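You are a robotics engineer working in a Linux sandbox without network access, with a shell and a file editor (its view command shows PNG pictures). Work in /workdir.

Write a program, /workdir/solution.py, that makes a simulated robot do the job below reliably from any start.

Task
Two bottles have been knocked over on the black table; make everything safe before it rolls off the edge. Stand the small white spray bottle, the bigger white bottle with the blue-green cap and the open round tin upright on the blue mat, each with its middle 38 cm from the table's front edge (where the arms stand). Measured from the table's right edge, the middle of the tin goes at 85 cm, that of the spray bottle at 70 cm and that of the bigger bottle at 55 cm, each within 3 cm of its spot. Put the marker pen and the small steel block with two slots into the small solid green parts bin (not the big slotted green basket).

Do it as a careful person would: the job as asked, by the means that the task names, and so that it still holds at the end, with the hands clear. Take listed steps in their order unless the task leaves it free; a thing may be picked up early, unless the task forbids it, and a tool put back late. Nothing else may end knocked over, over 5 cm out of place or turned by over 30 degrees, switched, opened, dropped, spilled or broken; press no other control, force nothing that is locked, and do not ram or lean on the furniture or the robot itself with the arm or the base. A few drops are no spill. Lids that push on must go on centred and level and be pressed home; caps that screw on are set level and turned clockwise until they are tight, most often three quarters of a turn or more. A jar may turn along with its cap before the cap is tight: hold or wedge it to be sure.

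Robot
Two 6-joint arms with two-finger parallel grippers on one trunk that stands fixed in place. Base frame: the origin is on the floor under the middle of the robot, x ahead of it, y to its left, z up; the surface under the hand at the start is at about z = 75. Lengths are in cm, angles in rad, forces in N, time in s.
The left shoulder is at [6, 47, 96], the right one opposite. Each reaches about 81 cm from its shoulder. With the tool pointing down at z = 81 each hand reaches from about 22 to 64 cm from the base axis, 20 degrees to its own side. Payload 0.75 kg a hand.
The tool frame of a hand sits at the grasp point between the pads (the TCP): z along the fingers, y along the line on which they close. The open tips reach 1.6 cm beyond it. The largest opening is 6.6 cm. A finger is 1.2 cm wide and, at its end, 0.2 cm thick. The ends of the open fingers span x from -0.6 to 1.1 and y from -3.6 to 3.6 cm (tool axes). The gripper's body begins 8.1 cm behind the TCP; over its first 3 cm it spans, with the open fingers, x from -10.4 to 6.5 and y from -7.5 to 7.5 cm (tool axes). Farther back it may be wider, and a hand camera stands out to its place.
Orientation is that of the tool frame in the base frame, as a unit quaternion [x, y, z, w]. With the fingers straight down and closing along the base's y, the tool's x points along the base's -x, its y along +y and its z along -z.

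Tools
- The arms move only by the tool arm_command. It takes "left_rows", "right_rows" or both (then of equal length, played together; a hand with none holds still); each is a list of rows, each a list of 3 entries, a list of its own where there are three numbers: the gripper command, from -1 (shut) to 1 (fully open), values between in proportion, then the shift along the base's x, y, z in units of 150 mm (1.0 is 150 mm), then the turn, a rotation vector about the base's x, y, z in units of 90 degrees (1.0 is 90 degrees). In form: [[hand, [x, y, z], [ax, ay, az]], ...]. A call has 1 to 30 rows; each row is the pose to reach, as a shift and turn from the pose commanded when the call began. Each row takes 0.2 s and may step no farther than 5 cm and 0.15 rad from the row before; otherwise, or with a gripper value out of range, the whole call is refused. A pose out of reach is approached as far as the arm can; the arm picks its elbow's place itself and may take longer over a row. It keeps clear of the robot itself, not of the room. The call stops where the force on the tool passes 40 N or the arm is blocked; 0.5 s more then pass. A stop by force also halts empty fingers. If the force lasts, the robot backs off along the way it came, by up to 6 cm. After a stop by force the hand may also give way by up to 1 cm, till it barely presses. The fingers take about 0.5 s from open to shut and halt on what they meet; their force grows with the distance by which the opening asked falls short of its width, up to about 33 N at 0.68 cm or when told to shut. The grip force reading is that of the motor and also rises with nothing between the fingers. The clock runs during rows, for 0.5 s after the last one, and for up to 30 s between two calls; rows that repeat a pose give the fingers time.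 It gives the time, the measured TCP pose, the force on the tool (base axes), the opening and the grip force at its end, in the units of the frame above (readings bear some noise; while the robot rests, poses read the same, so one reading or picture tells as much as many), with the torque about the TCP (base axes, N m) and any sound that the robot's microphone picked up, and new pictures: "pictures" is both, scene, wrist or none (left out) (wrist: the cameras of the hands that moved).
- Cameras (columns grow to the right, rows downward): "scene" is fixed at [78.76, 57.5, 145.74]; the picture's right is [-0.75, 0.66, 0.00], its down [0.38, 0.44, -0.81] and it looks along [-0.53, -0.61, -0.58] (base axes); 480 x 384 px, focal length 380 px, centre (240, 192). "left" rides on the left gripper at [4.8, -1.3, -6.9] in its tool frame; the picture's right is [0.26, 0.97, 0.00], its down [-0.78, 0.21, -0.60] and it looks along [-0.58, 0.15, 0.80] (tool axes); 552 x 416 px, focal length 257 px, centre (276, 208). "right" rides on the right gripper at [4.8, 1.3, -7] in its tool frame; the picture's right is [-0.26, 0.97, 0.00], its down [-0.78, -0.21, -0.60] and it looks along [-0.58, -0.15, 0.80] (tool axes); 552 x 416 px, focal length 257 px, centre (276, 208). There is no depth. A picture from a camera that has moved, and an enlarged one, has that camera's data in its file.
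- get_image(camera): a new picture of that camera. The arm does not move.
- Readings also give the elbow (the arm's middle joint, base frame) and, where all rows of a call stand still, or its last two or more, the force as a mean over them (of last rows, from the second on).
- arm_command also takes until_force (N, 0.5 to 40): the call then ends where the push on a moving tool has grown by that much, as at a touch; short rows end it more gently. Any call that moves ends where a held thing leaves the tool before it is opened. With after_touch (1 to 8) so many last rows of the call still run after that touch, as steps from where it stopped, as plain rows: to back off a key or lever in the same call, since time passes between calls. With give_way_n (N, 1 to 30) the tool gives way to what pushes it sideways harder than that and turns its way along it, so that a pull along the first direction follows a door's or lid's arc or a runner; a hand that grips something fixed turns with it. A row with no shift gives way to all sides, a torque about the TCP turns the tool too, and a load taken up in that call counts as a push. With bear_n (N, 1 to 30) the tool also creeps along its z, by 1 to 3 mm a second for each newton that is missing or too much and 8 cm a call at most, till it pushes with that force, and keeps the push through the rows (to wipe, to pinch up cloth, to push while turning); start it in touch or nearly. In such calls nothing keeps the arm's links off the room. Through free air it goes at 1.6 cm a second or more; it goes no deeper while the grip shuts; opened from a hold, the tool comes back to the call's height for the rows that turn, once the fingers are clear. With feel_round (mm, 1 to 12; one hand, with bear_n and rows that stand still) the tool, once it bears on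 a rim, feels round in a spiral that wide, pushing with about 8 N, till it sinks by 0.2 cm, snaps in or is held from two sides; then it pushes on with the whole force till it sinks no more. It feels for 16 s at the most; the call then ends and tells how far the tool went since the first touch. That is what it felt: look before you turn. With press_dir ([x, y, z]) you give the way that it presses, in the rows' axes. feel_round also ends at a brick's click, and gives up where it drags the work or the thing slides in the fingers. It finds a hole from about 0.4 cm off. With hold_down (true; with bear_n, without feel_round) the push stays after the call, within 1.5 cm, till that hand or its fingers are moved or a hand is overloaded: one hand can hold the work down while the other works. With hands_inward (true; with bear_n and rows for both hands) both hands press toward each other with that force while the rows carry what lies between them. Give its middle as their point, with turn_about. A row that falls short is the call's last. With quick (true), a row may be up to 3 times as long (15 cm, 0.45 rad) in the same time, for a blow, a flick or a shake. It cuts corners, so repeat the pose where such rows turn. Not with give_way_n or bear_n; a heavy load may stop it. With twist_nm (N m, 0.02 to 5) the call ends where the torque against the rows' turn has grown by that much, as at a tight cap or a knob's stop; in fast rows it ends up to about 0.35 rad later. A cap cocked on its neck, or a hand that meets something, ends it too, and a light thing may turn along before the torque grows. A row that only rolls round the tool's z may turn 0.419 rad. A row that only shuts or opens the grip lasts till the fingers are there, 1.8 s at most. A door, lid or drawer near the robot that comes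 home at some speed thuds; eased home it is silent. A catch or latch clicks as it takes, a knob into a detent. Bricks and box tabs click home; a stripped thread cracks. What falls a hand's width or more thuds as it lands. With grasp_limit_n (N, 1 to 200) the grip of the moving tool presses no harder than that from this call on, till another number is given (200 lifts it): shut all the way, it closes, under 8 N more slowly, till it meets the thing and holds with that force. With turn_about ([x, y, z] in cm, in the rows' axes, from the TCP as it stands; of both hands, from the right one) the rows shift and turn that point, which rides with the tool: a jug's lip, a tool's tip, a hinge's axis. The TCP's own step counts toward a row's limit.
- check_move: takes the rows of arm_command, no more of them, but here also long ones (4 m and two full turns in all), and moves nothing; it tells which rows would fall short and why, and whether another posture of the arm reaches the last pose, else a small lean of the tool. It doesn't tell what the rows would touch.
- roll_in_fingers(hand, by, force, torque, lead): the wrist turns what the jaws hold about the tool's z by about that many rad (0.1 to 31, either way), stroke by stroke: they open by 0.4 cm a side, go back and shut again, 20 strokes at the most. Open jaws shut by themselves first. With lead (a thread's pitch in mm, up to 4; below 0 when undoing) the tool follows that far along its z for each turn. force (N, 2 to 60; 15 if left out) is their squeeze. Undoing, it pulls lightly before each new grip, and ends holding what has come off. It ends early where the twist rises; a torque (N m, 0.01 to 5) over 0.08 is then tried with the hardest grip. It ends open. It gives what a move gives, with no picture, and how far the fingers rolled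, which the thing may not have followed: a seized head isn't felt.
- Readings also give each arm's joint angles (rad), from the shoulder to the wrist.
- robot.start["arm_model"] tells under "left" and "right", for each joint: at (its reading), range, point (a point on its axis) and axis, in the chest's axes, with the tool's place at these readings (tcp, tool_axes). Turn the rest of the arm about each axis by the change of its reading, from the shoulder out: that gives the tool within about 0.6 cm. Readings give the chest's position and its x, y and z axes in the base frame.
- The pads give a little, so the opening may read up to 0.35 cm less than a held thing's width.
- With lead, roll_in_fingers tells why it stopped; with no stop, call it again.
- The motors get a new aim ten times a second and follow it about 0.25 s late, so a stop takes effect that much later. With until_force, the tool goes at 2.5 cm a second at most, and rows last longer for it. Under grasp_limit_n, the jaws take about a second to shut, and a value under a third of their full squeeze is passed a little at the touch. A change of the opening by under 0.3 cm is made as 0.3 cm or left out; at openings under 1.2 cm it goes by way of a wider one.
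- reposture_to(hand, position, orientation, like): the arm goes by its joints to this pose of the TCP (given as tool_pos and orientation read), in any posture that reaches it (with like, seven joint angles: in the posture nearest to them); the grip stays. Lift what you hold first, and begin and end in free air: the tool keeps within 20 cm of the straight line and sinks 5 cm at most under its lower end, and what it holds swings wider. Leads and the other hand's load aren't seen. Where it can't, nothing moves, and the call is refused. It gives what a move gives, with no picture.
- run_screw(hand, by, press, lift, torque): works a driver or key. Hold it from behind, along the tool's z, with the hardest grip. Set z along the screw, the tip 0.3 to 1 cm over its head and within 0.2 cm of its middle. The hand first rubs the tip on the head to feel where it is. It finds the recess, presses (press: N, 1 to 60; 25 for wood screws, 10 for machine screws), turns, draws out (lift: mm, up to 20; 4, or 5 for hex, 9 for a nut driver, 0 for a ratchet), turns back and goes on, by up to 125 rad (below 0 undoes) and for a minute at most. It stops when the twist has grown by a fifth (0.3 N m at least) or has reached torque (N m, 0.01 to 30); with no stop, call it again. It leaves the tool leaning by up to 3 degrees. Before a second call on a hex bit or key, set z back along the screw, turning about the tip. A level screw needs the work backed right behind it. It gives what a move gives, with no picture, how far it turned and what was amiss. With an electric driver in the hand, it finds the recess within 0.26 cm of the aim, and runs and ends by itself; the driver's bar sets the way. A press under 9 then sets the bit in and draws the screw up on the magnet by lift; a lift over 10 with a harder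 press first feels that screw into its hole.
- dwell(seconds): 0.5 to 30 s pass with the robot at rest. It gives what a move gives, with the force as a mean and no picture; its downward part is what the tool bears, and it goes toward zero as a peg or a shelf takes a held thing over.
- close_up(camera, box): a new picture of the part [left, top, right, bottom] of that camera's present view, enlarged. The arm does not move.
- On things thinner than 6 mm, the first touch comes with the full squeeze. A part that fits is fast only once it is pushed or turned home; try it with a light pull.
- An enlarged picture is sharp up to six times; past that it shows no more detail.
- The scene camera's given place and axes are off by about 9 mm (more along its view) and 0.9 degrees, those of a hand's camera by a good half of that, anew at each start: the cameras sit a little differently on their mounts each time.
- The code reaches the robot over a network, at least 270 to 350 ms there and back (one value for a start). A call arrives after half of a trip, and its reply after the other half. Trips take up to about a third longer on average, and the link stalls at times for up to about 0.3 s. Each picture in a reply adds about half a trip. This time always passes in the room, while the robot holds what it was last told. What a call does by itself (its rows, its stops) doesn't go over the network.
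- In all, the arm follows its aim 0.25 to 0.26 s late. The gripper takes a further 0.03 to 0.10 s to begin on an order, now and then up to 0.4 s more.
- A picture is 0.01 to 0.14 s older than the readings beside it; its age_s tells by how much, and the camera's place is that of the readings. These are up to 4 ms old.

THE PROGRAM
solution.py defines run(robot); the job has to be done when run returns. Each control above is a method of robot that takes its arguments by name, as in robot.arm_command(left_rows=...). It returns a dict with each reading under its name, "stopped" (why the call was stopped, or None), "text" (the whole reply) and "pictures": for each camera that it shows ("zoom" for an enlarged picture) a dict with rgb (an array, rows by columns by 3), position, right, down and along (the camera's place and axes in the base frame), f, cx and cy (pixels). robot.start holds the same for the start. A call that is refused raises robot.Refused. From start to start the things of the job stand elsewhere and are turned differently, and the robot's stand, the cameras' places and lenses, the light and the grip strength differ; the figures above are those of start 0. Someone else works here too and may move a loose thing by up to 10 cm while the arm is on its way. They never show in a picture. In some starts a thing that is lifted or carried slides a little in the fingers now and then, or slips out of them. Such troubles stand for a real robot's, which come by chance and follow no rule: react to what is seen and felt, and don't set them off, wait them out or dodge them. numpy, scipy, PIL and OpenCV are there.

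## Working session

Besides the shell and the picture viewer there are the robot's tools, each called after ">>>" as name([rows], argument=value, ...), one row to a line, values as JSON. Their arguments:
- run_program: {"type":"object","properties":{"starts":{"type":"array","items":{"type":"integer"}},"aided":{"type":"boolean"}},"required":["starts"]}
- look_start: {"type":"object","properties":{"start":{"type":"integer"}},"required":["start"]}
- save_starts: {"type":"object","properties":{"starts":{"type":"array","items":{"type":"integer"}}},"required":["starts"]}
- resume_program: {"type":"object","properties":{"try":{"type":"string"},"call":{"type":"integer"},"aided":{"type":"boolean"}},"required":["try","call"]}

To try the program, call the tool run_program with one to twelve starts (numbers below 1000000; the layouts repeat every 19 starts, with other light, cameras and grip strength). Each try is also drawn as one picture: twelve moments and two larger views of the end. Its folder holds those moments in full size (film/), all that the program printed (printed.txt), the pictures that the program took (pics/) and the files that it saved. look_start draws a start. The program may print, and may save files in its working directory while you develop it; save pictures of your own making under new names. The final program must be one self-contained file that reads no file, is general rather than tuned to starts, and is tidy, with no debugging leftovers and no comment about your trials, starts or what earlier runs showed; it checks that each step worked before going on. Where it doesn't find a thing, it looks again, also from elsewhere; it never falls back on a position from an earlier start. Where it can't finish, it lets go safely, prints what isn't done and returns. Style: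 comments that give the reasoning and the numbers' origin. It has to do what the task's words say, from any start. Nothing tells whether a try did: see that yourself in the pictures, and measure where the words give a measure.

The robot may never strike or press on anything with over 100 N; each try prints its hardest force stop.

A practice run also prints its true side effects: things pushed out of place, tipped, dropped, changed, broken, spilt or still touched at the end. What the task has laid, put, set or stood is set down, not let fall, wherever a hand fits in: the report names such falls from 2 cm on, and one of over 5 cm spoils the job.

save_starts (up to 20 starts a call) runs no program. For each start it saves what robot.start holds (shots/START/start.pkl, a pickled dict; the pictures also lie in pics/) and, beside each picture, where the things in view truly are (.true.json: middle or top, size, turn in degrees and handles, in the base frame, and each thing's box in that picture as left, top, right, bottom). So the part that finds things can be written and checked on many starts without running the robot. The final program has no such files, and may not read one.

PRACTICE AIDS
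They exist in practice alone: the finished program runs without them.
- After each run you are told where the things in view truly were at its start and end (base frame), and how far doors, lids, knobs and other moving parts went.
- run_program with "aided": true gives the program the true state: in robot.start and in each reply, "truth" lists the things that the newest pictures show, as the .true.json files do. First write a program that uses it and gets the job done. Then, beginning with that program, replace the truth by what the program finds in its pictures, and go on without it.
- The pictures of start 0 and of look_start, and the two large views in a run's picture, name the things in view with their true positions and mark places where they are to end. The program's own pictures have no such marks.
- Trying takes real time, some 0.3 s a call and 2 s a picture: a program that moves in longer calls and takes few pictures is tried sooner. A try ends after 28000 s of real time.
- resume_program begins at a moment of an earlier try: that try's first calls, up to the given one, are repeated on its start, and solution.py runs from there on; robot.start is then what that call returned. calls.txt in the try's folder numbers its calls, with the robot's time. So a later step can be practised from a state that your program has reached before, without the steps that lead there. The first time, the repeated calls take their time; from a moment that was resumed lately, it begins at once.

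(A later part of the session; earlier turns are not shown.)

View /workdir/view/a.png

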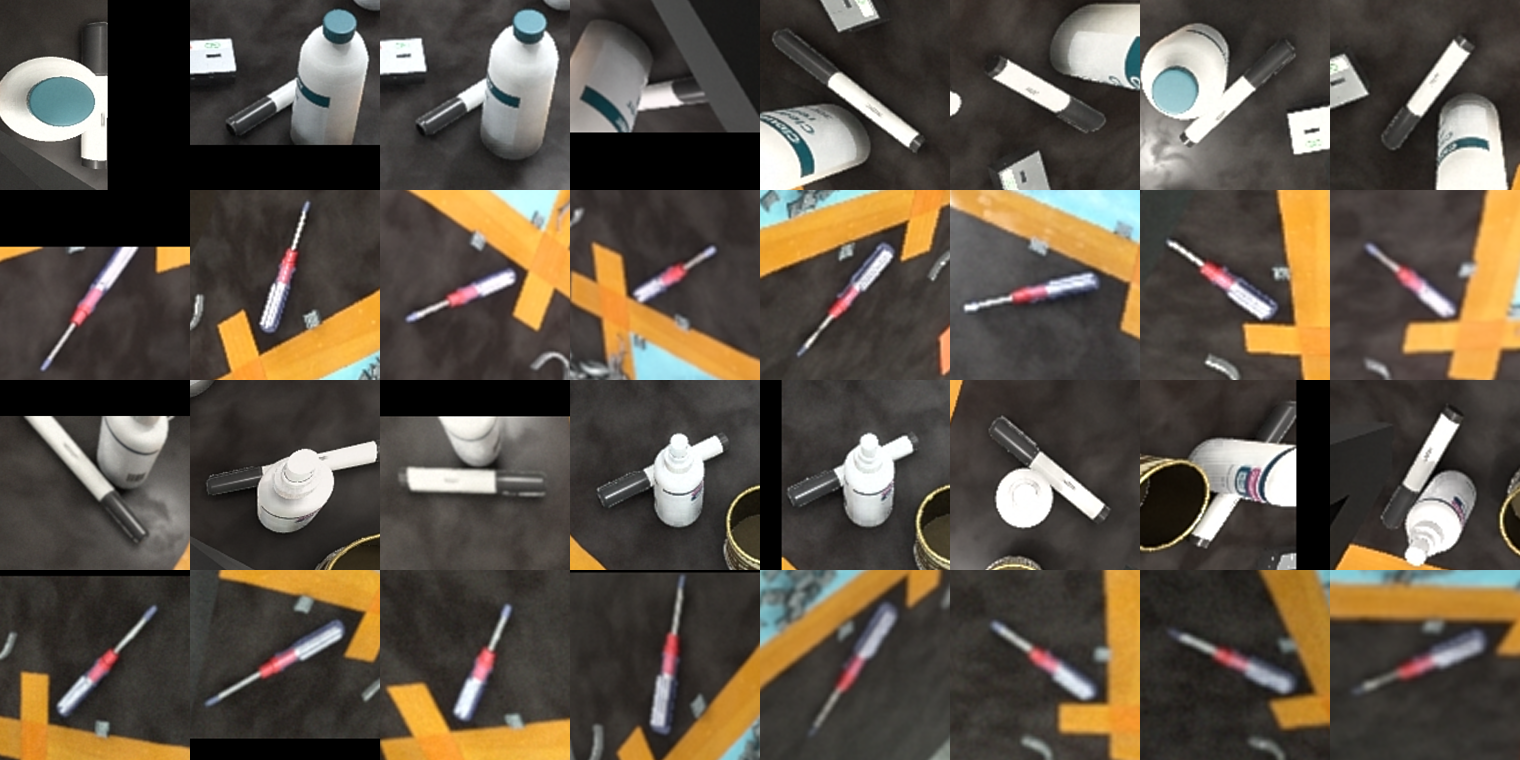

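```bash
cd /workdir && ls && wc -l src/*.py && cat build.py && cat src/00_head.py src/10_kin.py src/15_body.py
```

```text
build.py
dev.py
dev_ba.py
dev_ba2.py
dev_cal.py
dev_collect1.py
dev_common.py
dev_fing.py
dev_fing2.py
dev_geo.py
dev_geo2.py
dev_hooks.py
dev_kin.py
dev_sheet.py
dev_survey.py
pics
runs
shots
solution.py
src
src_old
start0
t1.py
t10.py
t11.py
t12.py
t13.py
t14.py
t15.py
t16.py
t17.py
t18.py
t19.py
t2.py
t20.py
t3.py
t4.py
t5.py
t6.py
t7.py
t8.py
t9.py
view
   89 src/00_head.py
   92 src/10_kin.py
   50 src/15_body.py
   91 src/20_view.py
  166 src/30_cal.py
  172 src/40_shapes.py
  201 src/45_fit.py
   86 src/47_table.py
  178 src/50_arm.py
  307 src/60_plan.py
  158 src/70_eyes.py
  295 src/80_job.py
 1885 total
import sys,glob
s=''.join(open(f).read() for f in sorted(glob.glob('/workdir/src/*.py')))
mode=sys.argv[1]
if mode!='final': s+=f'\nAIDED={mode=="aided"}\n'+open('/workdir/dev_hooks.py').read()
open('/workdir/solution.py','w').write(s); compile(s,'solution.py','exec')
"""Stand two bottles and a tin on their spots and put a pen and a block into the parts bin.

The program first photographs the table from a ring of poses. The table's own texture ties the
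pictures together, which calibrates both arms and all cameras. It then measures the table's edges,
fits a shape model of each thing to the pictures, and moves the things one by one: plan a grasp
that is free of collisions, look again from close by, grip, carry, set down by touch, and check.
Lengths are in cm, angles in rad and forces in N; places are in the robot's base frame.
"""
import functools
import itertools
from dataclasses import dataclass, field, replace

import cv2
import numpy as np
from scipy import ndimage
from scipy.spatial.transform import Rotation

TABLE_Z = 75.0  # from the robot's description; the calibration takes the table top as this plane
UP = np.array([0.0, 0.0, 1.0])
HANDS = ("left", "right")
MIRROR = {"right": 1.0, "left": -1.0}  # the left arm is the right one mirrored in y


class Mishap(Exception):
    """A step did not come out as planned."""


class Dropped(Mishap):
    """The held thing has left the fingers."""


# ---------------------------------------------------------------------------------- geometry
def turn_z(angle):
    """Rotation matrices about z, for one angle or an array of them."""
    c, s = np.cos(angle), np.sin(angle)
    out = np.zeros(np.shape(angle) + (3, 3))
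    out[..., 0, 0], out[..., 0, 1], out[..., 1, 0], out[..., 1, 1], out[..., 2, 2] = c, -s, s, c, 1
    return out


def turn_y(angle):
    """Rotation matrices about y, for one angle or an array of them."""
    c, s = np.cos(angle), np.sin(angle)
    out = np.zeros(np.shape(angle) + (3, 3))
    out[..., 0, 0], out[..., 0, 2], out[..., 2, 0], out[..., 2, 2], out[..., 1, 1] = c, s, -s, c, 1
    return out


def frame(rotation, place):
    """4 x 4 poses from rotations and places (both may be arrays of them)."""
    place = np.asarray(place, float)
    out = np.zeros(np.broadcast_shapes(rotation.shape[:-2], place.shape[:-1]) + (4, 4))
    out[..., :3, :3], out[..., :3, 3], out[..., 3, 3] = rotation, place, 1
    return out


def nudge(six):
    """The pose that shifts by the first three numbers and turns by the last three."""
    return frame(cv2.Rodrigues(np.array(six[3:], float))[0], six[:3])


def shifted(pose, by):
    """Poses moved by a vector given in the base's axes."""
    return frame(pose[..., :3, :3], pose[..., :3, 3] + by)


def carry(pose, points):
    """Points (n x 3) given in a pose's frame, in the outer frame; poses may be stacked."""
    return points @ np.swapaxes(pose[..., :3, :3], -1, -2) + pose[..., None, :3, 3]


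def turn_between(start, end):
    """Rotation vector, in the base's axes, that leads from one pose's attitude to another's."""
    return Rotation.from_matrix(end[:3, :3] @ start[:3, :3].T).as_rotvec()


def tool_attitude(heading, tilt, roll=0.0):
    """Fingers down, leaned by `tilt` toward `heading`, then rolled about their own axis."""
    return turn_z(heading) @ turn_y(np.pi - np.asarray(tilt)) @ turn_z(roll)


def length(vectors):
    return np.linalg.norm(vectors, axis=-1)


def ramp(value, zero, one):
    return np.clip((value - zero) / (one - zero), 0, 1)


# -------------------------------------------------------------------------------- kinematics
JOINTS = [0, 1, 3, 4, 5, 6]  # the third of the seven readings is a fixed dummy


class Kinematics:
    """One arm: waist, shoulder, elbow and a wrist whose three axes meet.

    The motors' readings are not the links' true angles. `errors` holds what the calibration
    finds: six zero offsets and, for each joint, how far it gives under the arm's own weight.
    """

    LEVERS = np.array([55.0, 55.0, 45.0, 20.0, 22.0, 11.0])  # about how far the hand goes for each rad

    def __init__(self, start, hand):
        model = start["arm_model"][hand]
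        _, shoulder, _, elbow, _, wrist, _ = np.array(model["point"])
        self.mirror = MIRROR[hand]
        self.shoulder = shoulder + start["chest position"]
        self.upper, self.fore = length(elbow - shoulder), length(wrist - elbow)
        self.hand = length(np.array(model["tcp"]) - wrist)
        # The upper arm is cranked: it leans forward by this much at a shoulder reading of zero.
        lean = np.arctan2((elbow - shoulder) @ turn_z(self.mirror * model["at"][0])[:, 0],
                          (elbow - shoulder)[2])
        self.crank = lean - model["at"][1]
        self.low, self.high = np.array(model["range"])[JOINTS].T
        self.errors = np.zeros(12)

    def chain(self, q):
        """Elbow, wrist and tool pose, and the six joint axes, for link angles q (..., 6)."""
        waist = turn_z(self.mirror * q[..., 0])
        elbow = self.shoulder + self.upper * (waist @ turn_y(q[..., 1] + self.crank))[..., 2]
        fore = waist @ turn_y(q[..., 1] + q[..., 2])
        wrist = elbow + self.fore * fore[..., 2]
        rolled = fore @ turn_z(self.mirror * q[..., 3])
        tool = rolled @ turn_y(q[..., 4]) @ turn_z(self.mirror * q[..., 5])
        axes = (self.mirror * waist[..., 2], waist[..., 1], waist[..., 1],
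                self.mirror * fore[..., 2], rolled[..., 1], self.mirror * tool[..., 2])
        return elbow, wrist, frame(tool, wrist + self.hand * tool[..., 2]), axes

    def tool(self, q):
        return self.chain(q)[2]

    def reach(self, q):
        """How far out from the shoulder the middle of the hand is."""
        _, wrist, tool, _ = self.chain(q)
        return length(((wrist + tool[..., :3, 3]) / 2 - self.shoulder)[..., :2])

    def slack(self, q):
        """True link angles less the motors' readings."""
        elbow, wrist, tool, axes = self.chain(q)
        # The hand's weight is taken to hang midway along it, a little toward its bracket.
        weight = (wrist + tool[..., :3, 3]) / 2 - tool[..., :3, 0]
        pivots = (self.shoulder, self.shoulder, elbow, wrist, wrist, wrist)
        levers = [np.sum(axis * np.cross(weight - pivot, -UP), -1)
                  for axis, pivot in zip(axes, pivots)]
        return self.errors[:6] + self.errors[6:] * np.stack(levers, -1)

    def true_tool(self, q):
        """Where the tool really is when the motors read q."""
        return self.tool(q + self.slack(q))

    def solve(self, pose, flip=1.0):
        """Link angles (elbow up) for tool poses; `flip` is the sign of the wrist's bend.

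        A pose beyond reach gives an arm stretched straight, which `room` then rejects.
        """
        reach = pose[..., :3, 3] - self.hand * pose[..., :3, 2] - self.shoulder
        cosine = (length(reach) ** 2 - self.upper ** 2 - self.fore ** 2) / (2 * self.upper * self.fore)
        bend = np.arccos(np.clip(cosine, -1, 1))
        waist = np.arctan2(reach[..., 1], reach[..., 0])
        lean = (np.arctan2(length(reach[..., :2]), reach[..., 2])
                - np.arctan2(self.fore * np.sin(bend), self.upper + self.fore * np.cos(bend)))
        w = np.swapaxes(turn_z(waist) @ turn_y(lean + bend), -1, -2) @ pose[..., :3, :3]
        return np.stack([self.mirror * waist, lean - self.crank, bend + self.crank,
                         self.mirror * np.arctan2(flip * w[..., 1, 2], flip * w[..., 0, 2]),
                         flip * np.arccos(np.clip(w[..., 2, 2], -1, 1)),
                         self.mirror * np.arctan2(flip * w[..., 2, 1], -flip * w[..., 2, 0])], -1)

    def motors(self, pose, flip=1.0):
        """The motor readings at which the tool truly has this pose."""
        links = self.solve(pose, flip)
        return links - self.slack(links)

    def room(self, q):
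        """Angle left to the nearest joint stop, stretched elbow or straight wrist.

        Near those two straight poses the robot's own path following stalls.
        """
        stops = np.minimum(q - self.low, self.high - q).min(-1)
        return np.minimum(stops, np.minimum(q[..., 2] - self.crank - 0.2, np.abs(q[..., 4]) - 0.2))


# --------------------------------------------------------------------------- the robot's body
# Sizes are from the robot's description and from scaled pictures of the gripper (tool frame).
OPEN = 6.6
FINGER_TIP = 1.56  # how far the tips reach beyond the TCP


def taper(first, second):
    """Corners (2 x 2 x 2) of the solid between two rectangles (x from, to, y from, to, z)."""
    return np.array([[[(end[i], end[2 + j], end[4]) for end in (first, second)]
                      for j in (0, 1)] for i in (0, 1)], float)


def cuboid(x, y, z):
    return taper((*x, *y, z[0]), (*x, *y, z[1]))


def skin(corners, spacing):
    """Points all over such a solid's faces, at most `spacing` apart."""
    counts = [int(np.ceil(length(np.diff(corners, axis=k)).max() / spacing)) + 1 for k in range(3)]
    shares = np.stack(np.meshgrid(*[np.linspace(0, 1, n) for n in counts]), -1).reshape(-1, 3)
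    shares = shares[((shares == 0) | (shares == 1)).any(1)]
    weights = np.stack([1 - shares, shares], -1)
    return np.einsum("ni,nj,nk,ijkc->nc", weights[:, 0], weights[:, 1], weights[:, 2], corners)


def fingers(gap):
    """Each finger as a wedge and the root that joins it to the rail."""
    inner = gap / 2
    tip = (-0.3, 1.0, inner, inner + 0.3, FINGER_TIP)
    root = (-2.4, 2.7, inner + 0.4, inner + 2.95)
    one = [taper(tip, (*root, -5.5)), taper((*root, -5.5), (*root, -7.6))]
    return one + [solid * [1, -1, 1] for solid in one]


PALM = [cuboid((-1.9, 2.4), (-7.6, 7.6), (-7.6, -10.4)),  # rail of the fingers
        cuboid((-11.3, -3.0), (-2.6, 2.6), (-9.8, -14.2)),  # bracket
        cuboid((-3.5, 6.7), (-2.6, 2.6), (-10.0, -13.5)),  # motor and camera holder
        cuboid((-3.8, 3.8), (-3.8, 3.8), (-13.5, -23.0)),  # wrist
        cuboid((4.4, 6.7), (-2.5, 2.5), (-7.3, -10.0))]  # camera
LINK_RADIUS = 4.0
PLATE = cuboid((-20.0, 17.6), (-60.8, 60.8), (78.3, 83.3))  # both arms stand on it


def link_points(start, end, radius=LINK_RADIUS):
    """Points whose hull covers an arm's link."""
    around = np.array(list(itertools.product((-1, 0, 1), repeat=3)), float)
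    around *= radius / np.maximum(length(around), 1)[:, None]
    return (np.linspace(start, end, 6)[:, None] + around).reshape(-1, 3)
```

```bash
cd /workdir && cat src/70_eyes.py
```

```text
# ------------------------------------------------------------------------------------- looking
def rivals(shape, pose):
    """Other poses whose outline shares long edges with this one's, so that a fit could not tell."""
    if shape is BIN or shape.round and pose[2, 2] > 0.7:
        return []
    axis = pose[:3, 2 if shape.round else 0]
    others = [shifted(pose, by * axis) for by in (-7.5, -5.0, -2.5, 2.5, 5.0, 7.5)]
    if shape is PEN:
        # Its black cap hardly shows on the black table, so it may lie end for end about its white barrel.
        others.append(pose @ frame(np.diag([1.0, -1, -1]), 2 * shape.solids[0].pose[:3, 3]))
    return others


class Eyes:
    """Takes the pictures and keeps the things' poses in line with them."""

    # Scores: the things reach about 0.6 to 0.9 (bottles in the hand's shade 0.35), other edges mostly under 0.3.
    FOUND, SURE, DOUBTFUL = 0.58, 0.5, 0.38
    ENOUGH = 25  # samples, which is about a third of an outline

    def __init__(self, rig, calibration, planner):
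        self.rig, self.calibration, self.planner, self.things = rig, calibration, planner, planner.things
        self.overview = next(view for view in rig.views(rig.robot.start) if view.camera == "scene")

    def _take(self, control, **arguments):
        view, = self.rig.views(self.rig.call(control, **arguments))
        self.calibration.place(view)
        return view

    def wrist(self, hand):
        return self._take("get_image", camera=hand)

    def scene(self, middle, width):
        """An enlarged picture of `width` cm around a point, from the fixed camera."""
        view = self.overview
        size = np.array(view.rgb.shape[1::-1])
        half = size / 2 * np.clip(width * view.f / view.depth(middle) / size[0], 0.2, 1)
        centre = np.clip(view.project(middle), half, size - half)
        return self._take("close_up", camera="scene", box=[int(edge) for edge in (*(centre - half), *(centre + half))])

    def screens(self, thing):
        """All that could hide a thing."""
        others = [other for other in self.things.values() if other is not thing and other.pose is not None]
        return self.planner.fixed + [solid for other in others for solid in other.solids()]

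    def in_bin(self, points):
        bin_ = self.things[BIN].pose
        if bin_ is None:
            return np.zeros(points.shape[:-1], bool)
        return (np.abs((points[..., :2] - bin_[:2, 3]) @ bin_[:2, :2]) < BIN_INSIDE).all(-1)

    def note(self, thing, pose):
        """Take a pose as known, and with it whether the thing is where the task wants it."""
        thing.pose, thing.searches = pose, 0
        if thing.spot is not None:
            # Half of the 3 cm allowed is left for the error of the measurement.
            thing.placed = thing.stance() == "upright" and length(pose[:2, 3] - thing.spot) < 1.5
        elif thing.shape is not BIN:
            thing.placed = bool(self.in_bin(pose[:3, 3]))

    def _vacant(self, thing, pose):
        """Whether nothing else is known to fill the room of this pose."""
        points, solids = carry(pose, thing.shape.points), Thing(thing.shape, pose).solids()
        return (all(solid.distance(points).min() > -1.2 for solid in self.planner.fixed)
                and not any(solid.distance(other.pose[:3, 3]) < -0.3 or any(
                    each.distance(points).min() < -0.6 for each in other.solids())
                    for other in self.things.values() if other is not thing and other.pose is not None
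                    for solid in solids[:1]))

    def find(self, things, views, reach=np.inf):
        """Search the table for things, within `reach` of their hints."""
        places, found = map_places(2), []
        open_ = (self.planner.table.inside(places) > -1) & (places[..., 0] > PLATE[..., 0].max()) & ~self.in_bin(places)
        for thing in things:
            area = open_ if thing.hint is None else open_ & (length(places - thing.hint[:2]) < reach)
            found += [(each, thing) for each in search(thing.shape, views, area, self.screens(thing))]
        # White things resemble each other, so the clearest sightings claim their places first.
        clearest = {thing: max([each.score for each, owner in found if owner is thing], default=0) for thing in things}
        for sighting, thing in sorted(found, key=lambda pair: (-clearest[pair[1]], -pair[0].support)):
            if thing.pose is None and self._convincing(sighting) and self._vacant(thing, sighting.pose):
                if thing.hint is not None and length(sighting.pose[:3, 3] - thing.hint) < 1:
                    thing.alarms += 1
                self.note(thing, sighting.pose)
        for thing in things:
            if thing.pose is None and thing.shape in (PEN, BLOCK):
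                self.find_in_bin(thing, views, self.FOUND)

    def _convincing(self, sighting):
        return sighting.score >= self.FOUND and sighting.seen >= 2 * self.ENOUGH

    def find_in_bin(self, thing, views, least):
        """Whether a thing shows in the bin; the block may lean on the pen there."""
        lifts = (BIN_FLOOR,) if thing.shape is PEN else (BIN_FLOOR, BIN_FLOOR + 1.2)
        found = [each for lift in lifts
                 for each in search(thing.shape, views, self.in_bin(map_places(2)), self.screens(thing), lift)
                 if each.score >= least and each.seen >= self.ENOUGH and self.in_bin(each.pose[:3, 3])]
        if found:
            self.note(thing, max(found, key=lambda each: each.support).pose)
        return bool(found)

    def _best_fit(self, thing, pose, others, views, **freedom):
        """The fit from a pose, unless one from the other poses is clearly better."""
        screens = self.screens(thing)
        own = fit_outline(thing.shape, pose, views, screens, **freedom)
        fits = [fit_outline(thing.shape, other, views, screens, **freedom) for other in others]
        fits = [each for each in fits if each.score > self.DOUBTFUL and each.support > 1.1 * abs(own.support) + 2]
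        return max(fits, key=lambda each: each.support, default=own)

    def check(self, thing, view, refine=False):
        """Whether a thing is still at its place, as far as a view shows; if not, it is lost.

        With `refine`, the view is close enough to improve the pose.
        """
        def sight(view):
            return self._best_fit(thing, thing.pose, rivals(thing.shape, thing.pose), [view])

        def shift(sighting):
            return length(sighting.pose[:3, 3] - thing.pose[:3, 3])

        first = sight(view)
        if first.seen >= self.ENOUGH and first.score >= self.SURE and shift(first) < 1.5:
            if refine:
                thing.pose = first.pose
            return True
        if first.seen < self.ENOUGH and not refine:
            return True
        # In doubt the fixed camera is a second witness.
        witnesses = [each for each in (first, sight(self.scene(thing.pose[:3, 3], 35))) if each.seen >= self.ENOUGH]
        scores = [each.score * (shift(each) < 2 or thing.alarms > 1) for each in witnesses]
        if not scores or np.mean(scores) >= self.DOUBTFUL * 0.7 ** thing.alarms:
            return True
        print(f"The {thing.shape.name} is not where it was.")
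        thing.lose()
        return False

    def check_all(self, view, but=None):
        """Check all things that stand free in a view; tells whether none is lost."""
        return all([self.check(thing, view) for thing in self.things.values()
                    if thing is not but and thing.pose is not None and not (thing.placed and thing.spot is None)])

    def watch(self):
        """Check with the fixed camera that nothing has moved."""
        places = np.array([thing.pose[:3, 3] for thing in self.things.values() if thing.pose is not None])
        if len(places):
            self.check_all(self.scene((places.min(0) + places.max(0)) / 2, length(np.ptp(places, axis=0)) + 15))

    def in_hand(self, arm, thing, views):
        """The pose of the held thing, which may have slid or swung between the fingers."""
        tool, pose = arm.pose, thing.pose
        slips = [(x, 0, z, 0, turn, 0) for x, z, turn in itertools.product((-1.5, 0, 1.5), (0, 1.5), (-0.25, 0, 0.25))]
        others = [tool @ nudge(slip) @ np.linalg.inv(tool) @ pose for slip in slips] + rivals(thing.shape, pose)
        # Nothing slides upward, so a fit that says so has caught on the wrong edges.
        others = [other for other in others if other[2, 3] < pose[2, 3] + 0.5]
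        sighting = self._best_fit(thing, pose, others, views, spread=IN_HAND, axes=tool)
        clear = sighting.score > self.DOUBTFUL and sighting.seen >= self.ENOUGH
        return sighting.pose if clear and sighting.pose[2, 3] < pose[2, 3] + 0.7 else pose
```

```bash
cd /workdir && cat src/80_job.py
```

```text
# ------------------------------------------------------------------------------------ the job
FROM_FRONT = 38.0
FROM_RIGHT = {SPRAY: 70.0, REFILL: 55.0, TIN: 85.0}
ORDER = (SPRAY, REFILL, TIN, PEN, BLOCK)
# Poses of the right hand for looking over the table: x, y, z, heading, tilt and roll in degrees.
# They work every joint, which the calibration needs. The first is also where an idle arm waits.
SURVEY = [(26, -62, 108, 0, -12, 0), (22, -24, 110, 10, -6, 0), (24, -6, 110, 20, 0, 0),
          (42, -8, 108, 45, 20, 135), (50, -8, 102, 75, 45, 110), (44, -46, 108, 0, 10, 160),
          (50, -25, 102, -10, 45, -110), (40, -30, 112, 25, 10, -70)]
SURVEY_SHIFTS = np.array([(0, 0, 0), (-2, -5, 3), (3, -2, -2)])  # each further tour looks from elsewhere


class Job:
    def __init__(self, robot):
        self.rig = Rig(robot)
        self.calibration = Calibration(robot.start)
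        self.arms = {hand: Arm(self.rig, hand, self.calibration.arms[hand]) for hand in HANDS}
        self.things = {shape: Thing(shape) for shape in ORDER + (BIN,)}
        self.planner = Planner(self.arms, self.things)
        self.eyes = Eyes(self.rig, self.calibration, self.planner)
        self.active = self.arms["left"]  # the arm that has to be parked before the other one moves
        self.held = self.grasp = None  # the thing in its fingers, and the tool's pose in that thing's frame
        self.tours = 0

    def run(self):
        # Five moves do the job; the rest is for detours and for trying again.
        for _ in range(30):
            try:
                if not self.step():
                    break
            except Mishap as mishap:
                print(f"Trouble: {mishap}.")
                self.recover(mishap)
        self.finish()

    def step(self):
        """Do the next thing that is needed; False once there is none."""
        if self.planner.table is None:
            return self.survey()
        self.eyes.watch()
        for thing in self.things.values():
            while thing.pose is None and thing.searches < 3:
                self.locate(thing)
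        for shape in ORDER:
            thing = self.things[shape]
            has_goal = thing.spot is not None or self.things[BIN].pose is not None
            if thing.pose is not None and not thing.placed and thing.tries < 6 and has_goal:
                move = self.planner.next_move(thing)
                if move:
                    thing.tries += 1
                    self.move(*move)
                    return True
        # The last look is taken with the hands out of the way.
        parking = self.active is not None
        self.park()
        return parking

    def finish(self):
        try:
            if self.held:
                self.let_go()
            self.park()
        except Mishap as mishap:
            print(f"The hand could not be parked: {mishap}.")
        undone = [self.things[shape] for shape in ORDER if not self.things[shape].placed]
        for thing in undone:
            print(f"Not done: the {thing.shape.name} " + ("was not found." if thing.pose is None else "is not in its place."))
        if not undone:
            print("All five things are in their places.")

    # ---- getting about
    @staticmethod
    def survey_posture(arm, index, shift=0):
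        mirror, pose = MIRROR[arm.hand], np.array(SURVEY[index], float)
        attitude = tool_attitude(*np.radians(pose[3:]) * [mirror, 1, mirror])
        return arm.model.motors(frame(attitude, (pose[:3] + shift) * [1, mirror, 1]))

    def travel(self, arm, posture):
        if self.active is not arm:
            self.park()
        self.active = arm
        load = self.held and carry(np.linalg.inv(self.grasp), self.held.shape.points)
        path = self.planner.route(arm.model, arm.q, posture, max(arm.gap, arm.opening), self.held, load)
        arm.follow(path, 12.0 if self.held else 18.0)

    def park(self):
        if self.active:
            self.travel(self.active, self.survey_posture(self.active, 0))
            self.active = None

    # ---- finding the things
    def look_from(self, arm, postures):
        views = []
        for posture in postures:
            self.travel(arm, posture)
            if arm.opening < OPEN:
                arm.grip(OPEN)
            views.append(self.eyes.wrist(arm.hand))
        return views

    def tour(self):
        """Pictures of the whole table from both hands and from the fixed camera."""
        shift, views = SURVEY_SHIFTS[self.tours % len(SURVEY_SHIFTS)], []
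        self.tours += 1
        for arm in (self.arms["right"], self.arms["left"]):
            views += self.look_from(arm, [self.survey_posture(arm, index, shift) for index in range(len(SURVEY))])
        self.park()
        return views + [self.eyes.scene(np.array([40, y, TABLE_Z + 3]), 62) for y in (-36, 0, 36)]

    def survey(self):
        """Calibrate, measure the table and find the things; False if it is no use trying again."""
        views = (self.rig.views(self.rig.robot.start) if self.tours == 0 else []) + self.tour()
        table = self.planner.table = measure_table(views) if self.calibration.fit(views) else None
        if table is None:
            print("The pictures did not give the table's edges.")
            return self.tours < len(SURVEY_SHIFTS)
        for shape, distance in FROM_RIGHT.items():
            self.things[shape].spot = table.spot(FROM_FRONT, distance)
        self.eyes.find(list(self.things.values()), views)
        self.planner.fixed += find_clutter(views, table, self.things[BIN].pose)
        return True

    def locate(self, thing):
        """Look for a lost thing: from above the place where it was, and failing that all over the table."""
        thing.searches += 1
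        if thing.hint is None or thing.searches > 1:
            self.eyes.find([each for each in self.things.values() if each.pose is None], self.tour())
            return
        arms = sorted(self.arms.values(), key=lambda arm: length(arm.model.shoulder - thing.hint) - 15 * (arm is self.active))
        views = []
        for posture in self.planner.viewpoints(arms[0], thing.hint)[:3]:
            views += self.look_from(arms[0], [posture]) + [self.eyes.scene(thing.hint, 50)]
            if len(views) > 2 and thing.pose is None:
                self.eyes.find([thing], views, 22.0)
            if thing.pose is not None:
                return

    # ---- one move
    def move(self, thing, plan):
        arm = self.arms[plan.hand]
        if self.approach(arm, thing, plan):
            self.take(arm, thing)
            self.deliver(arm, thing, plan.stopover, plan.place)

    def approach(self, arm, thing, plan):
        """Bring the open fingers round a thing, looking at each stage; False if something has moved."""
        planned = thing.pose
        self.travel(arm, arm.model.motors(backed(plan.pick, BACK)))
        arm.grip(plan.opening)
        try:
            for stage, back in enumerate((BACK, 6.0, 3.0, 0.0)):
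                if stage:
                    arm.straight(backed(thing.pose @ np.linalg.inv(planned) @ plan.pick, back))
                arm.settle()
                view = self.eyes.wrist(arm.hand)
                there = self.eyes.check(thing, view, refine=True) and (stage > 0 or self.eyes.check_all(view, but=thing))
                # The plan's clearances allow for a correction of about a centimetre.
                if not there or length(thing.pose[:3, 3] - planned[:3, 3]) > 1.2:
                    arm.straight(backed(arm.pose, BACK - back))
                    return False
        except Mishap:
            self.planner.shunned.append(plan.pick)
            thing.lose()
            raise
        return True

    def take(self, arm, thing):
        """Shut the fingers on a thing and lift it."""
        # The fingers centre the thing between them as they shut.
        self.grasp = np.linalg.inv(thing.pose) @ arm.pose
        across = self.grasp[:3, 1] @ self.grasp[:3, 3] * (thing.shape is not TIN)
        self.grasp = shifted(self.grasp, -across * self.grasp[:3, 1])
        self.held, thing.placed = thing, False
        arm.grip(0.0)
        self.check_hold(arm)
        arm.straight(shifted(arm.pose, Planner.PICK_LIFT * UP))
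        self.check_hold(arm)

    def check_hold(self, arm):
        """Make sure by the fingers' gap that the thing is still held, and move its pose along."""
        if not arm.holds(self.held.shape):
            raise Dropped(f"the fingers are {arm.gap:.1f} cm apart, which does not fit the {self.held.shape.name}")
        self.held.pose = arm.pose @ np.linalg.inv(self.grasp)

    def deliver(self, arm, thing, wish, place=None):
        """Take the held thing to the pose wished (None for its goal), set it down and look at it."""
        shape, bin_ = thing.shape, self.things[BIN]
        into_bin = wish is None and thing.spot is None
        for _ in range(4):
            if place is None:
                _, place, into_bin = self.planner.onward(arm, thing, [self.grasp], wish)
            above = shifted(place, Planner.place_lift(into_bin) * UP)
            self.travel(arm, arm.model.motors(above))
            arm.settle()
            self.check_hold(arm)
            views = [self.eyes.wrist(arm.hand), self.eyes.scene(place[:3, 3], 45)]
            thing.pose = self.eyes.in_hand(arm, thing, views)
            grasps = [np.linalg.inv(thing.pose) @ arm.pose, self.grasp]
            if into_bin:
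                self.eyes.check(bin_, views[0], refine=True)
            if not self.eyes.check_all(views[1], but=thing) or bin_.pose is None:
                self.eyes.find([each for each in self.things.values() if each.pose is None], views, 15.0)
            # What the pictures showed gives a better place; a small correction is made on the way down.
            first = place
            self.grasp, place, into_bin = self.planner.onward(arm, thing, grasps, wish)
            if length(place[:3, 3] - first[:3, 3]) < 1.5 and length(turn_between(first, place)) < 0.15:
                break
        else:
            raise Mishap(f"the {shape.name} keeps shifting")
        self.lower(arm, place, into_bin)
        arm.grip(Planner.release_gap(shape, into_bin))
        self.held = None
        arm.straight(backed(arm.pose, BACK))
        self.inspect(arm, thing, into_bin)

    def lower(self, arm, place, into_bin):
        """Go down in steps till the hand lags: the thing then rests."""
        arm.straight(shifted(place, Planner.place_lift(into_bin) * UP))
        if into_bin:
            # Just inside the rim, make sure that the way is free and the bin still there.
            arm.straight(shifted(place, (BIN.height - 2) * UP))
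            arm.settle(0.3, 1.0)
            if not self.eyes.check(self.things[BIN], self.eyes.wrist(arm.hand)):
                raise Mishap("the bin has been moved")
        # The block may meet the pen, 1.8 cm above the bin's floor.
        doubt = 3.0 if into_bin and self.held.shape is BLOCK else 1.2
        arm.straight(shifted(place, doubt * UP))
        if arm.miss()[2] > 0.9:
            raise Mishap(f"the {self.held.shape.name} met something on its way down")
        rests = arm.touch_down(doubt + 2.5)
        self.check_hold(arm)
        if not rests:
            raise Mishap(f"the {self.held.shape.name} met no support")

    def inspect(self, arm, thing, into_bin):
        """See how a thing has come to rest; if that does not show, it is lost and will be looked for."""
        view, released = self.eyes.wrist(arm.hand), thing.pose
        if into_bin:
            thing.lose()
            self.eyes.find_in_bin(thing, [view], Eyes.SURE)
            return
        heading = released[:3, 2 if thing.stance() == "lying" else 0]
        thing.pose = thing.shape.resting(thing.stance(), *released[:2, 3], np.arctan2(heading[1], heading[0]))
        if self.eyes.check(thing, view, refine=True):
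            self.eyes.note(thing, thing.pose)

    # ---- when something goes wrong
    def recover(self, mishap):
        """Come back to empty fingers in free air."""
        arm, thing = self.active, self.held
        try:
            if thing and not isinstance(mishap, Dropped) and arm.holds(thing.shape):
                self.put_aside(arm, thing)
            elif thing:
                self.release(arm)
            elif arm and arm.pose[2, 3] < TABLE_Z + 20:
                arm.straight(backed(arm.pose, BACK))
        except Mishap as further:
            print(f"More trouble: {further}.")
            if self.held:
                self.finish_holding(further)

    def put_aside(self, arm, thing):
        """Lift the held thing clear of what it met and set it down at a free place."""
        in_bin = self.eyes.in_bin(arm.pose[:3, 3])
        arm.straight(shifted(arm.pose, Planner.place_lift(in_bin) * UP))
        self.check_hold(arm)
        self.deliver(arm, thing, next(self.planner.stopovers(thing), None))

    def finish_holding(self, mishap):
        try:
            if isinstance(mishap, Dropped):
                self.release(self.active)
            else:
                self.let_go()
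        except Mishap as further:
            print(f"The hand is stuck: {further}.")

    def let_go(self):
        """As a last resort, lower the held thing right where it is till it rests, and let go."""
        arm = self.active
        arm.straight(shifted(arm.pose, -0.7 * UP))
        arm.touch_down(arm.pose[2, 3] - TABLE_Z)
        self.release(arm)

    def release(self, arm):
        """Open the fingers and withdraw; the thing may have fallen or rolled, so it has to be looked for."""
        thing, self.held = self.held, None
        thing.lose(arm.pose[:3, 3])
        arm.grip(Planner.release_gap(thing.shape, self.eyes.in_bin(arm.pose[:3, 3])))
        arm.straight(backed(arm.pose, BACK))


def run(robot):
    Job(robot).run()
```

```bash
cd /workdir && cat src/60_plan.py
```

```text
# ----------------------------------------------------------------------------------- planning
BACK = 9.0  # the hand looks at a thing from this far back, and withdraws as far after letting go
PALM_POINTS = np.concatenate([skin(solid, 2.0) for solid in PALM])


@functools.lru_cache
def finger_points(gap):
    wedges, roots = fingers(gap)[::2], fingers(gap)[1::2]
    return np.concatenate([skin(solid, 0.9)[::2] for solid in wedges]
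                          + [solid.reshape(-1, 3) for solid in wedges + roots])


def backed(pose, by):
    """Tool poses drawn back along the fingers."""
    return shifted(pose, -by * pose[..., :3, 2])


def clearance(points, solids):
    """Least distance from the solids for each set of points (..., n, 3)."""
    least = np.full(points.shape[:-2], 99.0)
    low, high = points.min(-2), points.max(-2)
    for solid in solids:
        near = solid.distance((low + high) / 2) < length(high - low) / 2 + 3
        least[near] = np.minimum(least[near], solid.distance(points[near]).min(-1))
    return least


def over_table(points):
    return points[..., 2].min(-1) - TABLE_Z


def tightness(room, least, wanted):
    """A cost that starts where there is less room than wanted and bars less than the least."""
    return np.where(room < least, np.inf, 3 * np.clip((wanted - room) / (wanted - least), 0, 1) ** 2)


@dataclass
class Plan:
    hand: str
    grasp: np.ndarray  # the tool in the thing's frame
    opening: float
    pick: np.ndarray  # tool poses
    place: np.ndarray
    cost: float
    stopover: np.ndarray = None  # the thing's next pose, unless it goes straight to its goal


class Planner:
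    """Chooses hand, grasp and way so that nothing but the thing itself is touched."""

    PICK_LIFT = 3.5
    EASY, HARD = 4.0, 7.0  # costs up to which a move is taken at once, and from which room is made first

    def __init__(self, arms, things):
        self.arms, self.things = arms, things
        self.fixed = [solid_around(PLATE)]
        self.table = None
        self.shunned = []  # tool poses on the way to which the hand met something

    def obstacles(self, *but):
        """All that is in the way; what lies in the bin is not, as the next thing is laid on it."""
        known = [thing for thing in self.things.values()
                 if thing.pose is not None and not (thing.placed and thing.spot is None)]
        return self.fixed + [solid for thing in known if thing not in but for solid in thing.solids()]

    @staticmethod
    def place_lift(into_bin):
        return BIN.height + 2.0 if into_bin else 3.0

    @staticmethod
    def alike(shape, pose):
        """Poses in which a thing fills the same room; lying ones keep their x about downward."""
        if pose[2, 2] > 0.7:
            spins = np.arange(0, 360, 15 if shape.round else 180)
        else:
            spins = np.array([-20, -10, 0, 10, 20])
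        poses = pose @ frame(turn_z(np.radians(spins)), np.zeros(3))
        return poses, 0.04 * np.abs(spins) * (pose[2, 2] <= 0.7)

    def goals(self, thing):
        """The poses that would complete a thing's task."""
        shape = thing.shape
        if thing.spot is not None:
            return [shape.resting("upright", *thing.spot)]
        # Only lengthwise does the pen fit in, and only crosswise does the hand fit round the block.
        bin_ = self.things[BIN].pose
        yaw = np.arctan2(bin_[1, 0], bin_[0, 0])
        if shape is PEN:
            layouts = [(0.0, along, turn) for along in (-0.4,) for turn in (-np.pi / 2, np.pi / 2)]
        else:
            layouts = [(0.0, along, 0.0) for along in (-1.2, -0.4, 0.4)]
        return [shifted(shape.resting(shape.stances[0], *carry(bin_, np.array([[x, y, 0]]))[0, :2], yaw + turn),
                        BIN_FLOOR * UP) for x, y, turn in layouts]

    def pose_costs(self, model, poses, gap, lift, solids, own):
        """Joint angles and cost of tool poses at a thing that rests on the table or in the bin."""
        stations = np.stack([poses, backed(poses, BACK), shifted(poses, lift * UP)])
        q = model.motors(stations)
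        # A large swing of a wrist joint on so short a way means passing a straight wrist.
        cost = tightness(model.room(q).min(0), 0.03, 0.25) + tightness(-np.abs(q - q[0]).max((0, 2)), -1.0, -0.5)
        fit = np.isfinite(cost)
        if fit.any():
            stations = stations[:, fit]
            tips, palm = carry(stations[0], finger_points(gap)), carry(stations, PALM_POINTS)
            elbow, wrist, _, _ = model.chain(q[0, fit])
            forearm = clearance(np.linspace(elbow, wrist, 8, axis=1), solids) - LINK_RADIUS
            cost[fit] += (tightness(over_table(tips), 0.1, 0.2) + tightness(clearance(tips, solids), 0.15, 0.9)
                          + tightness(np.minimum(over_table(palm[0]), forearm), 0.8, 2.0)
                          + tightness(clearance(palm, solids).min(0), 0.6, 2.0)
                          + tightness(clearance(palm[0], own), 0.7, 1.6))
        return q[0], cost

    def pick_costs(self, model, thing, pose, grasps, solids):
        """Tool poses, joint angles, opening and cost for each way to come at the thing and each grasp."""
        shape = thing.shape
        turns, extra = self.alike(shape, pose)
        picks = turns[:, None] @ grasps
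        own = Thing(shape, pose).solids()
        # A centimetre of play on each side is the rule, and half of it will do in a tight place.
        openings = np.minimum(shape.width + np.array([2.2, 1.1]), OPEN)
        q, costs = zip(*[self.pose_costs(model, picks.reshape(-1, 4, 4), opening, self.PICK_LIFT, solids, own)
                         for opening in openings])
        costs = (np.array(costs) + [[0.0], [1.5]]).reshape(2, *picks.shape[:2]) + extra[:, None]
        for failed in self.shunned:
            costs += 3.0 * (length(carry(picks, PALM_POINTS[::40]) - carry(failed, PALM_POINTS[::40])).max(-1) < 6)
        return picks, q[0].reshape(*picks.shape[:2], 6), openings[costs.argmin(0)], costs.min(0)

    def place_costs(self, model, thing, targets, grasps, solids, into_bin):
        """Tool poses, joint angles and cost for each target pose and each grasp."""
        shape, found = thing.shape, []
        for target in targets:
            turns, extra = self.alike(shape, target)
            places = turns[:, None] @ grasps
            q, cost = self.pose_costs(model, places.reshape(-1, 4, 4), self.release_gap(shape, into_bin),
                                      self.place_lift(into_bin), solids, Thing(shape, target).solids())
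            raised = carry(shifted(target, np.outer([1, 3, 5], UP)), shape.points)
            cost = cost.reshape(places.shape[:2]) + extra[:, None] + tightness(clearance(raised, solids).min(), 0.2, 1.0)
            found.append((places, q.reshape(*cost.shape, 6), cost))
        return [np.concatenate(each) for each in zip(*found)]

    @staticmethod
    def release_gap(shape, into_bin):
        return min(shape.width + (0.8 if into_bin else 2.2), OPEN)

    def direct(self, thing, pose, targets, into_bin, hands=HANDS, ignore=()):
        """The best single move of a thing from this pose to one of the targets, or None."""
        solids, plans = self.obstacles(thing, *ignore), []
        for hand in hands:
            model = self.arms[hand].model
            grasps, grasp_cost = thing.shape.grasps
            picks, pick_q, openings, pick_cost = self.pick_costs(model, thing, pose, grasps, solids)
            usable = np.flatnonzero(np.isfinite(pick_cost).any(0))
            if not len(usable):
                continue
            places, place_q, place_cost = self.place_costs(model, thing, targets, grasps[usable], solids, into_bin)
            swing = np.abs(pick_q[:, None, usable] - place_q).sum(-1)
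            total = (pick_cost + grasp_cost)[:, None, usable] + place_cost + 0.25 * swing
            a, b, g = np.unravel_index(total.argmin(), total.shape)
            if np.isfinite(total[a, b, g]):
                plans.append(Plan(hand, grasps[usable[g]], openings[a, usable[g]], picks[a, usable[g]],
                                  places[b, g], total[a, b, g]))
        return min(plans, key=lambda plan: plan.cost, default=None)

    def onward(self, arm, thing, grasps, wish):
        """Where to set down a held thing: as wished (None for its goal), else at any free place.

        It goes by the first of the grasps that allows any, and gives that grasp, the tool's pose and
        whether this is in the bin.
        """
        choices = [([wish], False)] if wish is not None else []
        if wish is None and (thing.spot is not None or self.things[BIN].pose is not None):
            choices = [(self.goals(thing), thing.spot is None)]
        choices += [([pose], False) for pose in self.stopovers(thing)]
        for grasp, (targets, into_bin) in itertools.product(grasps, choices):
            places, q, cost = self.place_costs(arm.model, thing, targets, grasp[None], self.obstacles(thing), into_bin)
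            best = (cost + 0.5 * np.abs(q - arm.q).sum(-1)).argmin()
            if np.isfinite(cost[best, 0]):
                return grasp, places[best, 0], into_bin
        raise Mishap(f"there is no place to set the {thing.shape.name} down")

    def free_spots(self, thing, keep_off=()):
        """Places to put a thing down for a while, the roomiest within both hands' reach first."""
        # They keep 8 cm from the front edge and the plate, and off the right end, where the scale lies.
        spots = np.array([(x, y, TABLE_Z + 3) for x in np.arange(max(self.table.front + 8, 26), 50, 3)
                          for y in np.arange(self.table.right + 24, self.table.left - 12, 3)])
        room = np.min([solid.distance(spots) for solid in self.obstacles(thing)], 0)
        for other in [each.spot for each in self.things.values() if each.spot is not None] + list(keep_off):
            room = np.minimum(room, length(spots[:, :2] - other) - 5)
        reach = np.max([length(spots[:, :2] - arm.model.shoulder[:2]) for arm in self.arms.values()], 0)
        cost = tightness(room, 5.0, 11.0) + 0.2 * np.maximum(reach - 52, 0) + 0.01 * length(spots - thing.pose[:3, 3])
        chosen = []
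        for index in np.argsort(cost)[:np.isfinite(cost).sum()]:
            if all(length(spots[index, :2] - other) > 5 for other in chosen):
                chosen.append(spots[index, :2])
        return chosen[:6]

    def stopovers(self, thing, keep_off=()):
        """Poses for a thing on those places."""
        shape = thing.shape
        for spot, stance in itertools.product(self.free_spots(thing, keep_off), shape.stances):
            for quarter in range(1 if shape.round and stance == "upright" else 4):
                yield shape.resting(stance, *spot, quarter * np.pi / 2)

    def staged(self, thing, keep_off=(), ignore=()):
        """A move to a free place from which one more move reaches the goal, or None."""
        goals, best = self.goals(thing), None
        for stopover in self.stopovers(thing, keep_off):
            first = self.direct(thing, thing.pose, [stopover], False, ignore=ignore)
            second = first and self.direct(thing, stopover, goals, thing.spot is None, ignore=ignore)
            if second and (best is None or first.cost + second.cost < best.cost):
                best = replace(first, cost=first.cost + second.cost, stopover=stopover)
            if best and best.cost < self.EASY:
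                break
        return best

    def to_goal(self, thing, ignore=()):
        """The next move of a thing toward its goal, or None."""
        plan = self.direct(thing, thing.pose, self.goals(thing), thing.spot is None, ignore=ignore)
        if plan is None or plan.cost > self.EASY:
            detour = self.staged(thing, ignore=ignore)
            if detour and (plan is None or detour.cost + 1.5 < plan.cost):
                return detour
        return plan

    def next_move(self, thing):
        """The thing to move now and how: this one, or another that has to go first; or None."""
        ends = [thing.pose[:2, 3], self.goals(thing)[0][:2, 3]]
        others = [other for other in self.things.values() if other is not thing and other.shape is not BIN
                  and other.pose is not None and length(other.pose[:2, 3] - ends).min() < 18]
        plan = self.to_goal(thing)
        for other in sorted(others, key=lambda other: other.placed):
            if self._blocks(other, thing, plan) or self._would_trap(thing, other):
                # The pen and the block keep their turn, so they are only put aside.
                aside = other.spot is None or other.placed
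                away = self.staged(other, keep_off=ends) if aside else self.to_goal(other)
                if away:
                    return other, away
        return plan and (thing, plan)

    def _blocks(self, other, thing, plan):
        """Whether a thing would be much easier to move with the other one out of the way."""
        if plan and (plan.cost < self.HARD or other.placed) or other.placed and other.spot is None:
            return False
        eased = self.to_goal(thing, ignore=[other])
        return bool(eased) and (plan is None or eased.cost + 3 < plan.cost)

    def _would_trap(self, thing, other):
        """Whether the thing, once on its spot, would stand in the way of fetching the other one."""
        if thing.spot is None or other.placed or other.spot is not None or length(other.pose[:2, 3] - thing.spot) > 18:
            return False
        now, thing.pose = thing.pose, self.goals(thing)[0]
        trapped = self._blocks(thing, other, self.to_goal(other))
        thing.pose = now
        return trapped

    @staticmethod
    def viewpoints(arm, point):
        """Postures from which the hand's camera looks at a point from different sides, the nearest first."""
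        grid = np.array(list(itertools.product(range(0, 360, 30), (0, 15, 30))))
        outward = np.arctan2(*(point - arm.model.shoulder)[1::-1])
        attitudes = tool_attitude(outward, np.radians(grid[:, 1]), np.radians(grid[:, 0]))
        # The point then lies 25 cm ahead of the TCP, in the part of the picture that the fingers leave free.
        poses = frame(attitudes, np.append(point[:2], TABLE_Z + 2) - attitudes @ [-5.0, 0, 25.0])
        q = arm.model.motors(poses)
        fit = (arm.model.room(q) > 0.1) & (poses[:, 2, 3] > TABLE_Z + 21)
        q, eyes = q[fit], carry(poses[fit], np.array([[4.8, 0, -7.0]]))[:, 0]
        chosen = []
        for index in np.argsort(np.abs(q - arm.q).sum(1)):
            if all(length(eyes[index] - eyes[other]) > 10 for other in chosen):
                chosen.append(index)
        return q[chosen]

    def route(self, model, start, end, gap, held=None, load=None):
        """The lowest way between two postures that clears everything; `load` is in the tool's frame."""
        solids = self.obstacles(held)
        body = np.concatenate([finger_points(gap), PALM_POINTS] + ([] if load is None else [load]))
        heights = over_table(carry(model.true_tool(np.array([start, end])), body))
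        tried = []
        # While a thing's place is unknown, the way has to pass over the tallest of them.
        unknown = [thing for thing in self.things.values() if thing.pose is None and thing is not held]
        levels = ([] if unknown else [0, 6, 9, 11.5, 15]) + [20, 25, 32]
        for level, roll_span in itertools.product(levels, ((0, 1), (0.5, 1), (0, 0.5))):
            # Leaning the shoulder back lifts the hand in any posture.
            first, last = [q - [0, max(level - height, 0) / model.reach(q), 0, 0, 0, 0]
                           for q, height in zip((start, end), heights)]
            legs = [np.linspace(a, b, int(np.abs(b - a) @ model.LEVERS / 2) + 2)
                    for a, b in ((start, first), (first, last), (last, end))]
            # The bracket sticks out far, so it may help to roll the hand early or late.
            legs[1][:, 5] = np.interp(np.linspace(0, 1, len(legs[1])), roll_span, (start[5], end[5]))
            path = np.concatenate(legs)
            elbow, wrist, tool, _ = model.chain(path + model.slack(path))
            points = carry(tool, body)
            room = np.minimum.reduce([clearance(points, solids), over_table(points),
                                      clearance(np.linspace(elbow, wrist, 8, axis=1), solids) - LINK_RADIUS])
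            # The arm lags and cuts corners, so it keeps 2.5 cm away, except where it starts and ends.
            gone = np.append(0, np.cumsum(np.abs(np.diff(path, axis=0)) @ model.LEVERS))
            needed = np.minimum.reduce([room[0] + 0.05 * gone, room[-1] + 0.05 * (gone[-1] - gone),
                                        np.full(len(path), 2.7)]) - 0.2
            if (room >= needed).all():
                return path
            tried.append(((room - needed).min(), room.min() - min(room[0], room[-1], 0.8), path))
        _, spare, path = max(tried, key=lambda each: each[0])
        if spare < -0.3:
            raise Mishap("there is no free way for the arm")
        return path
```

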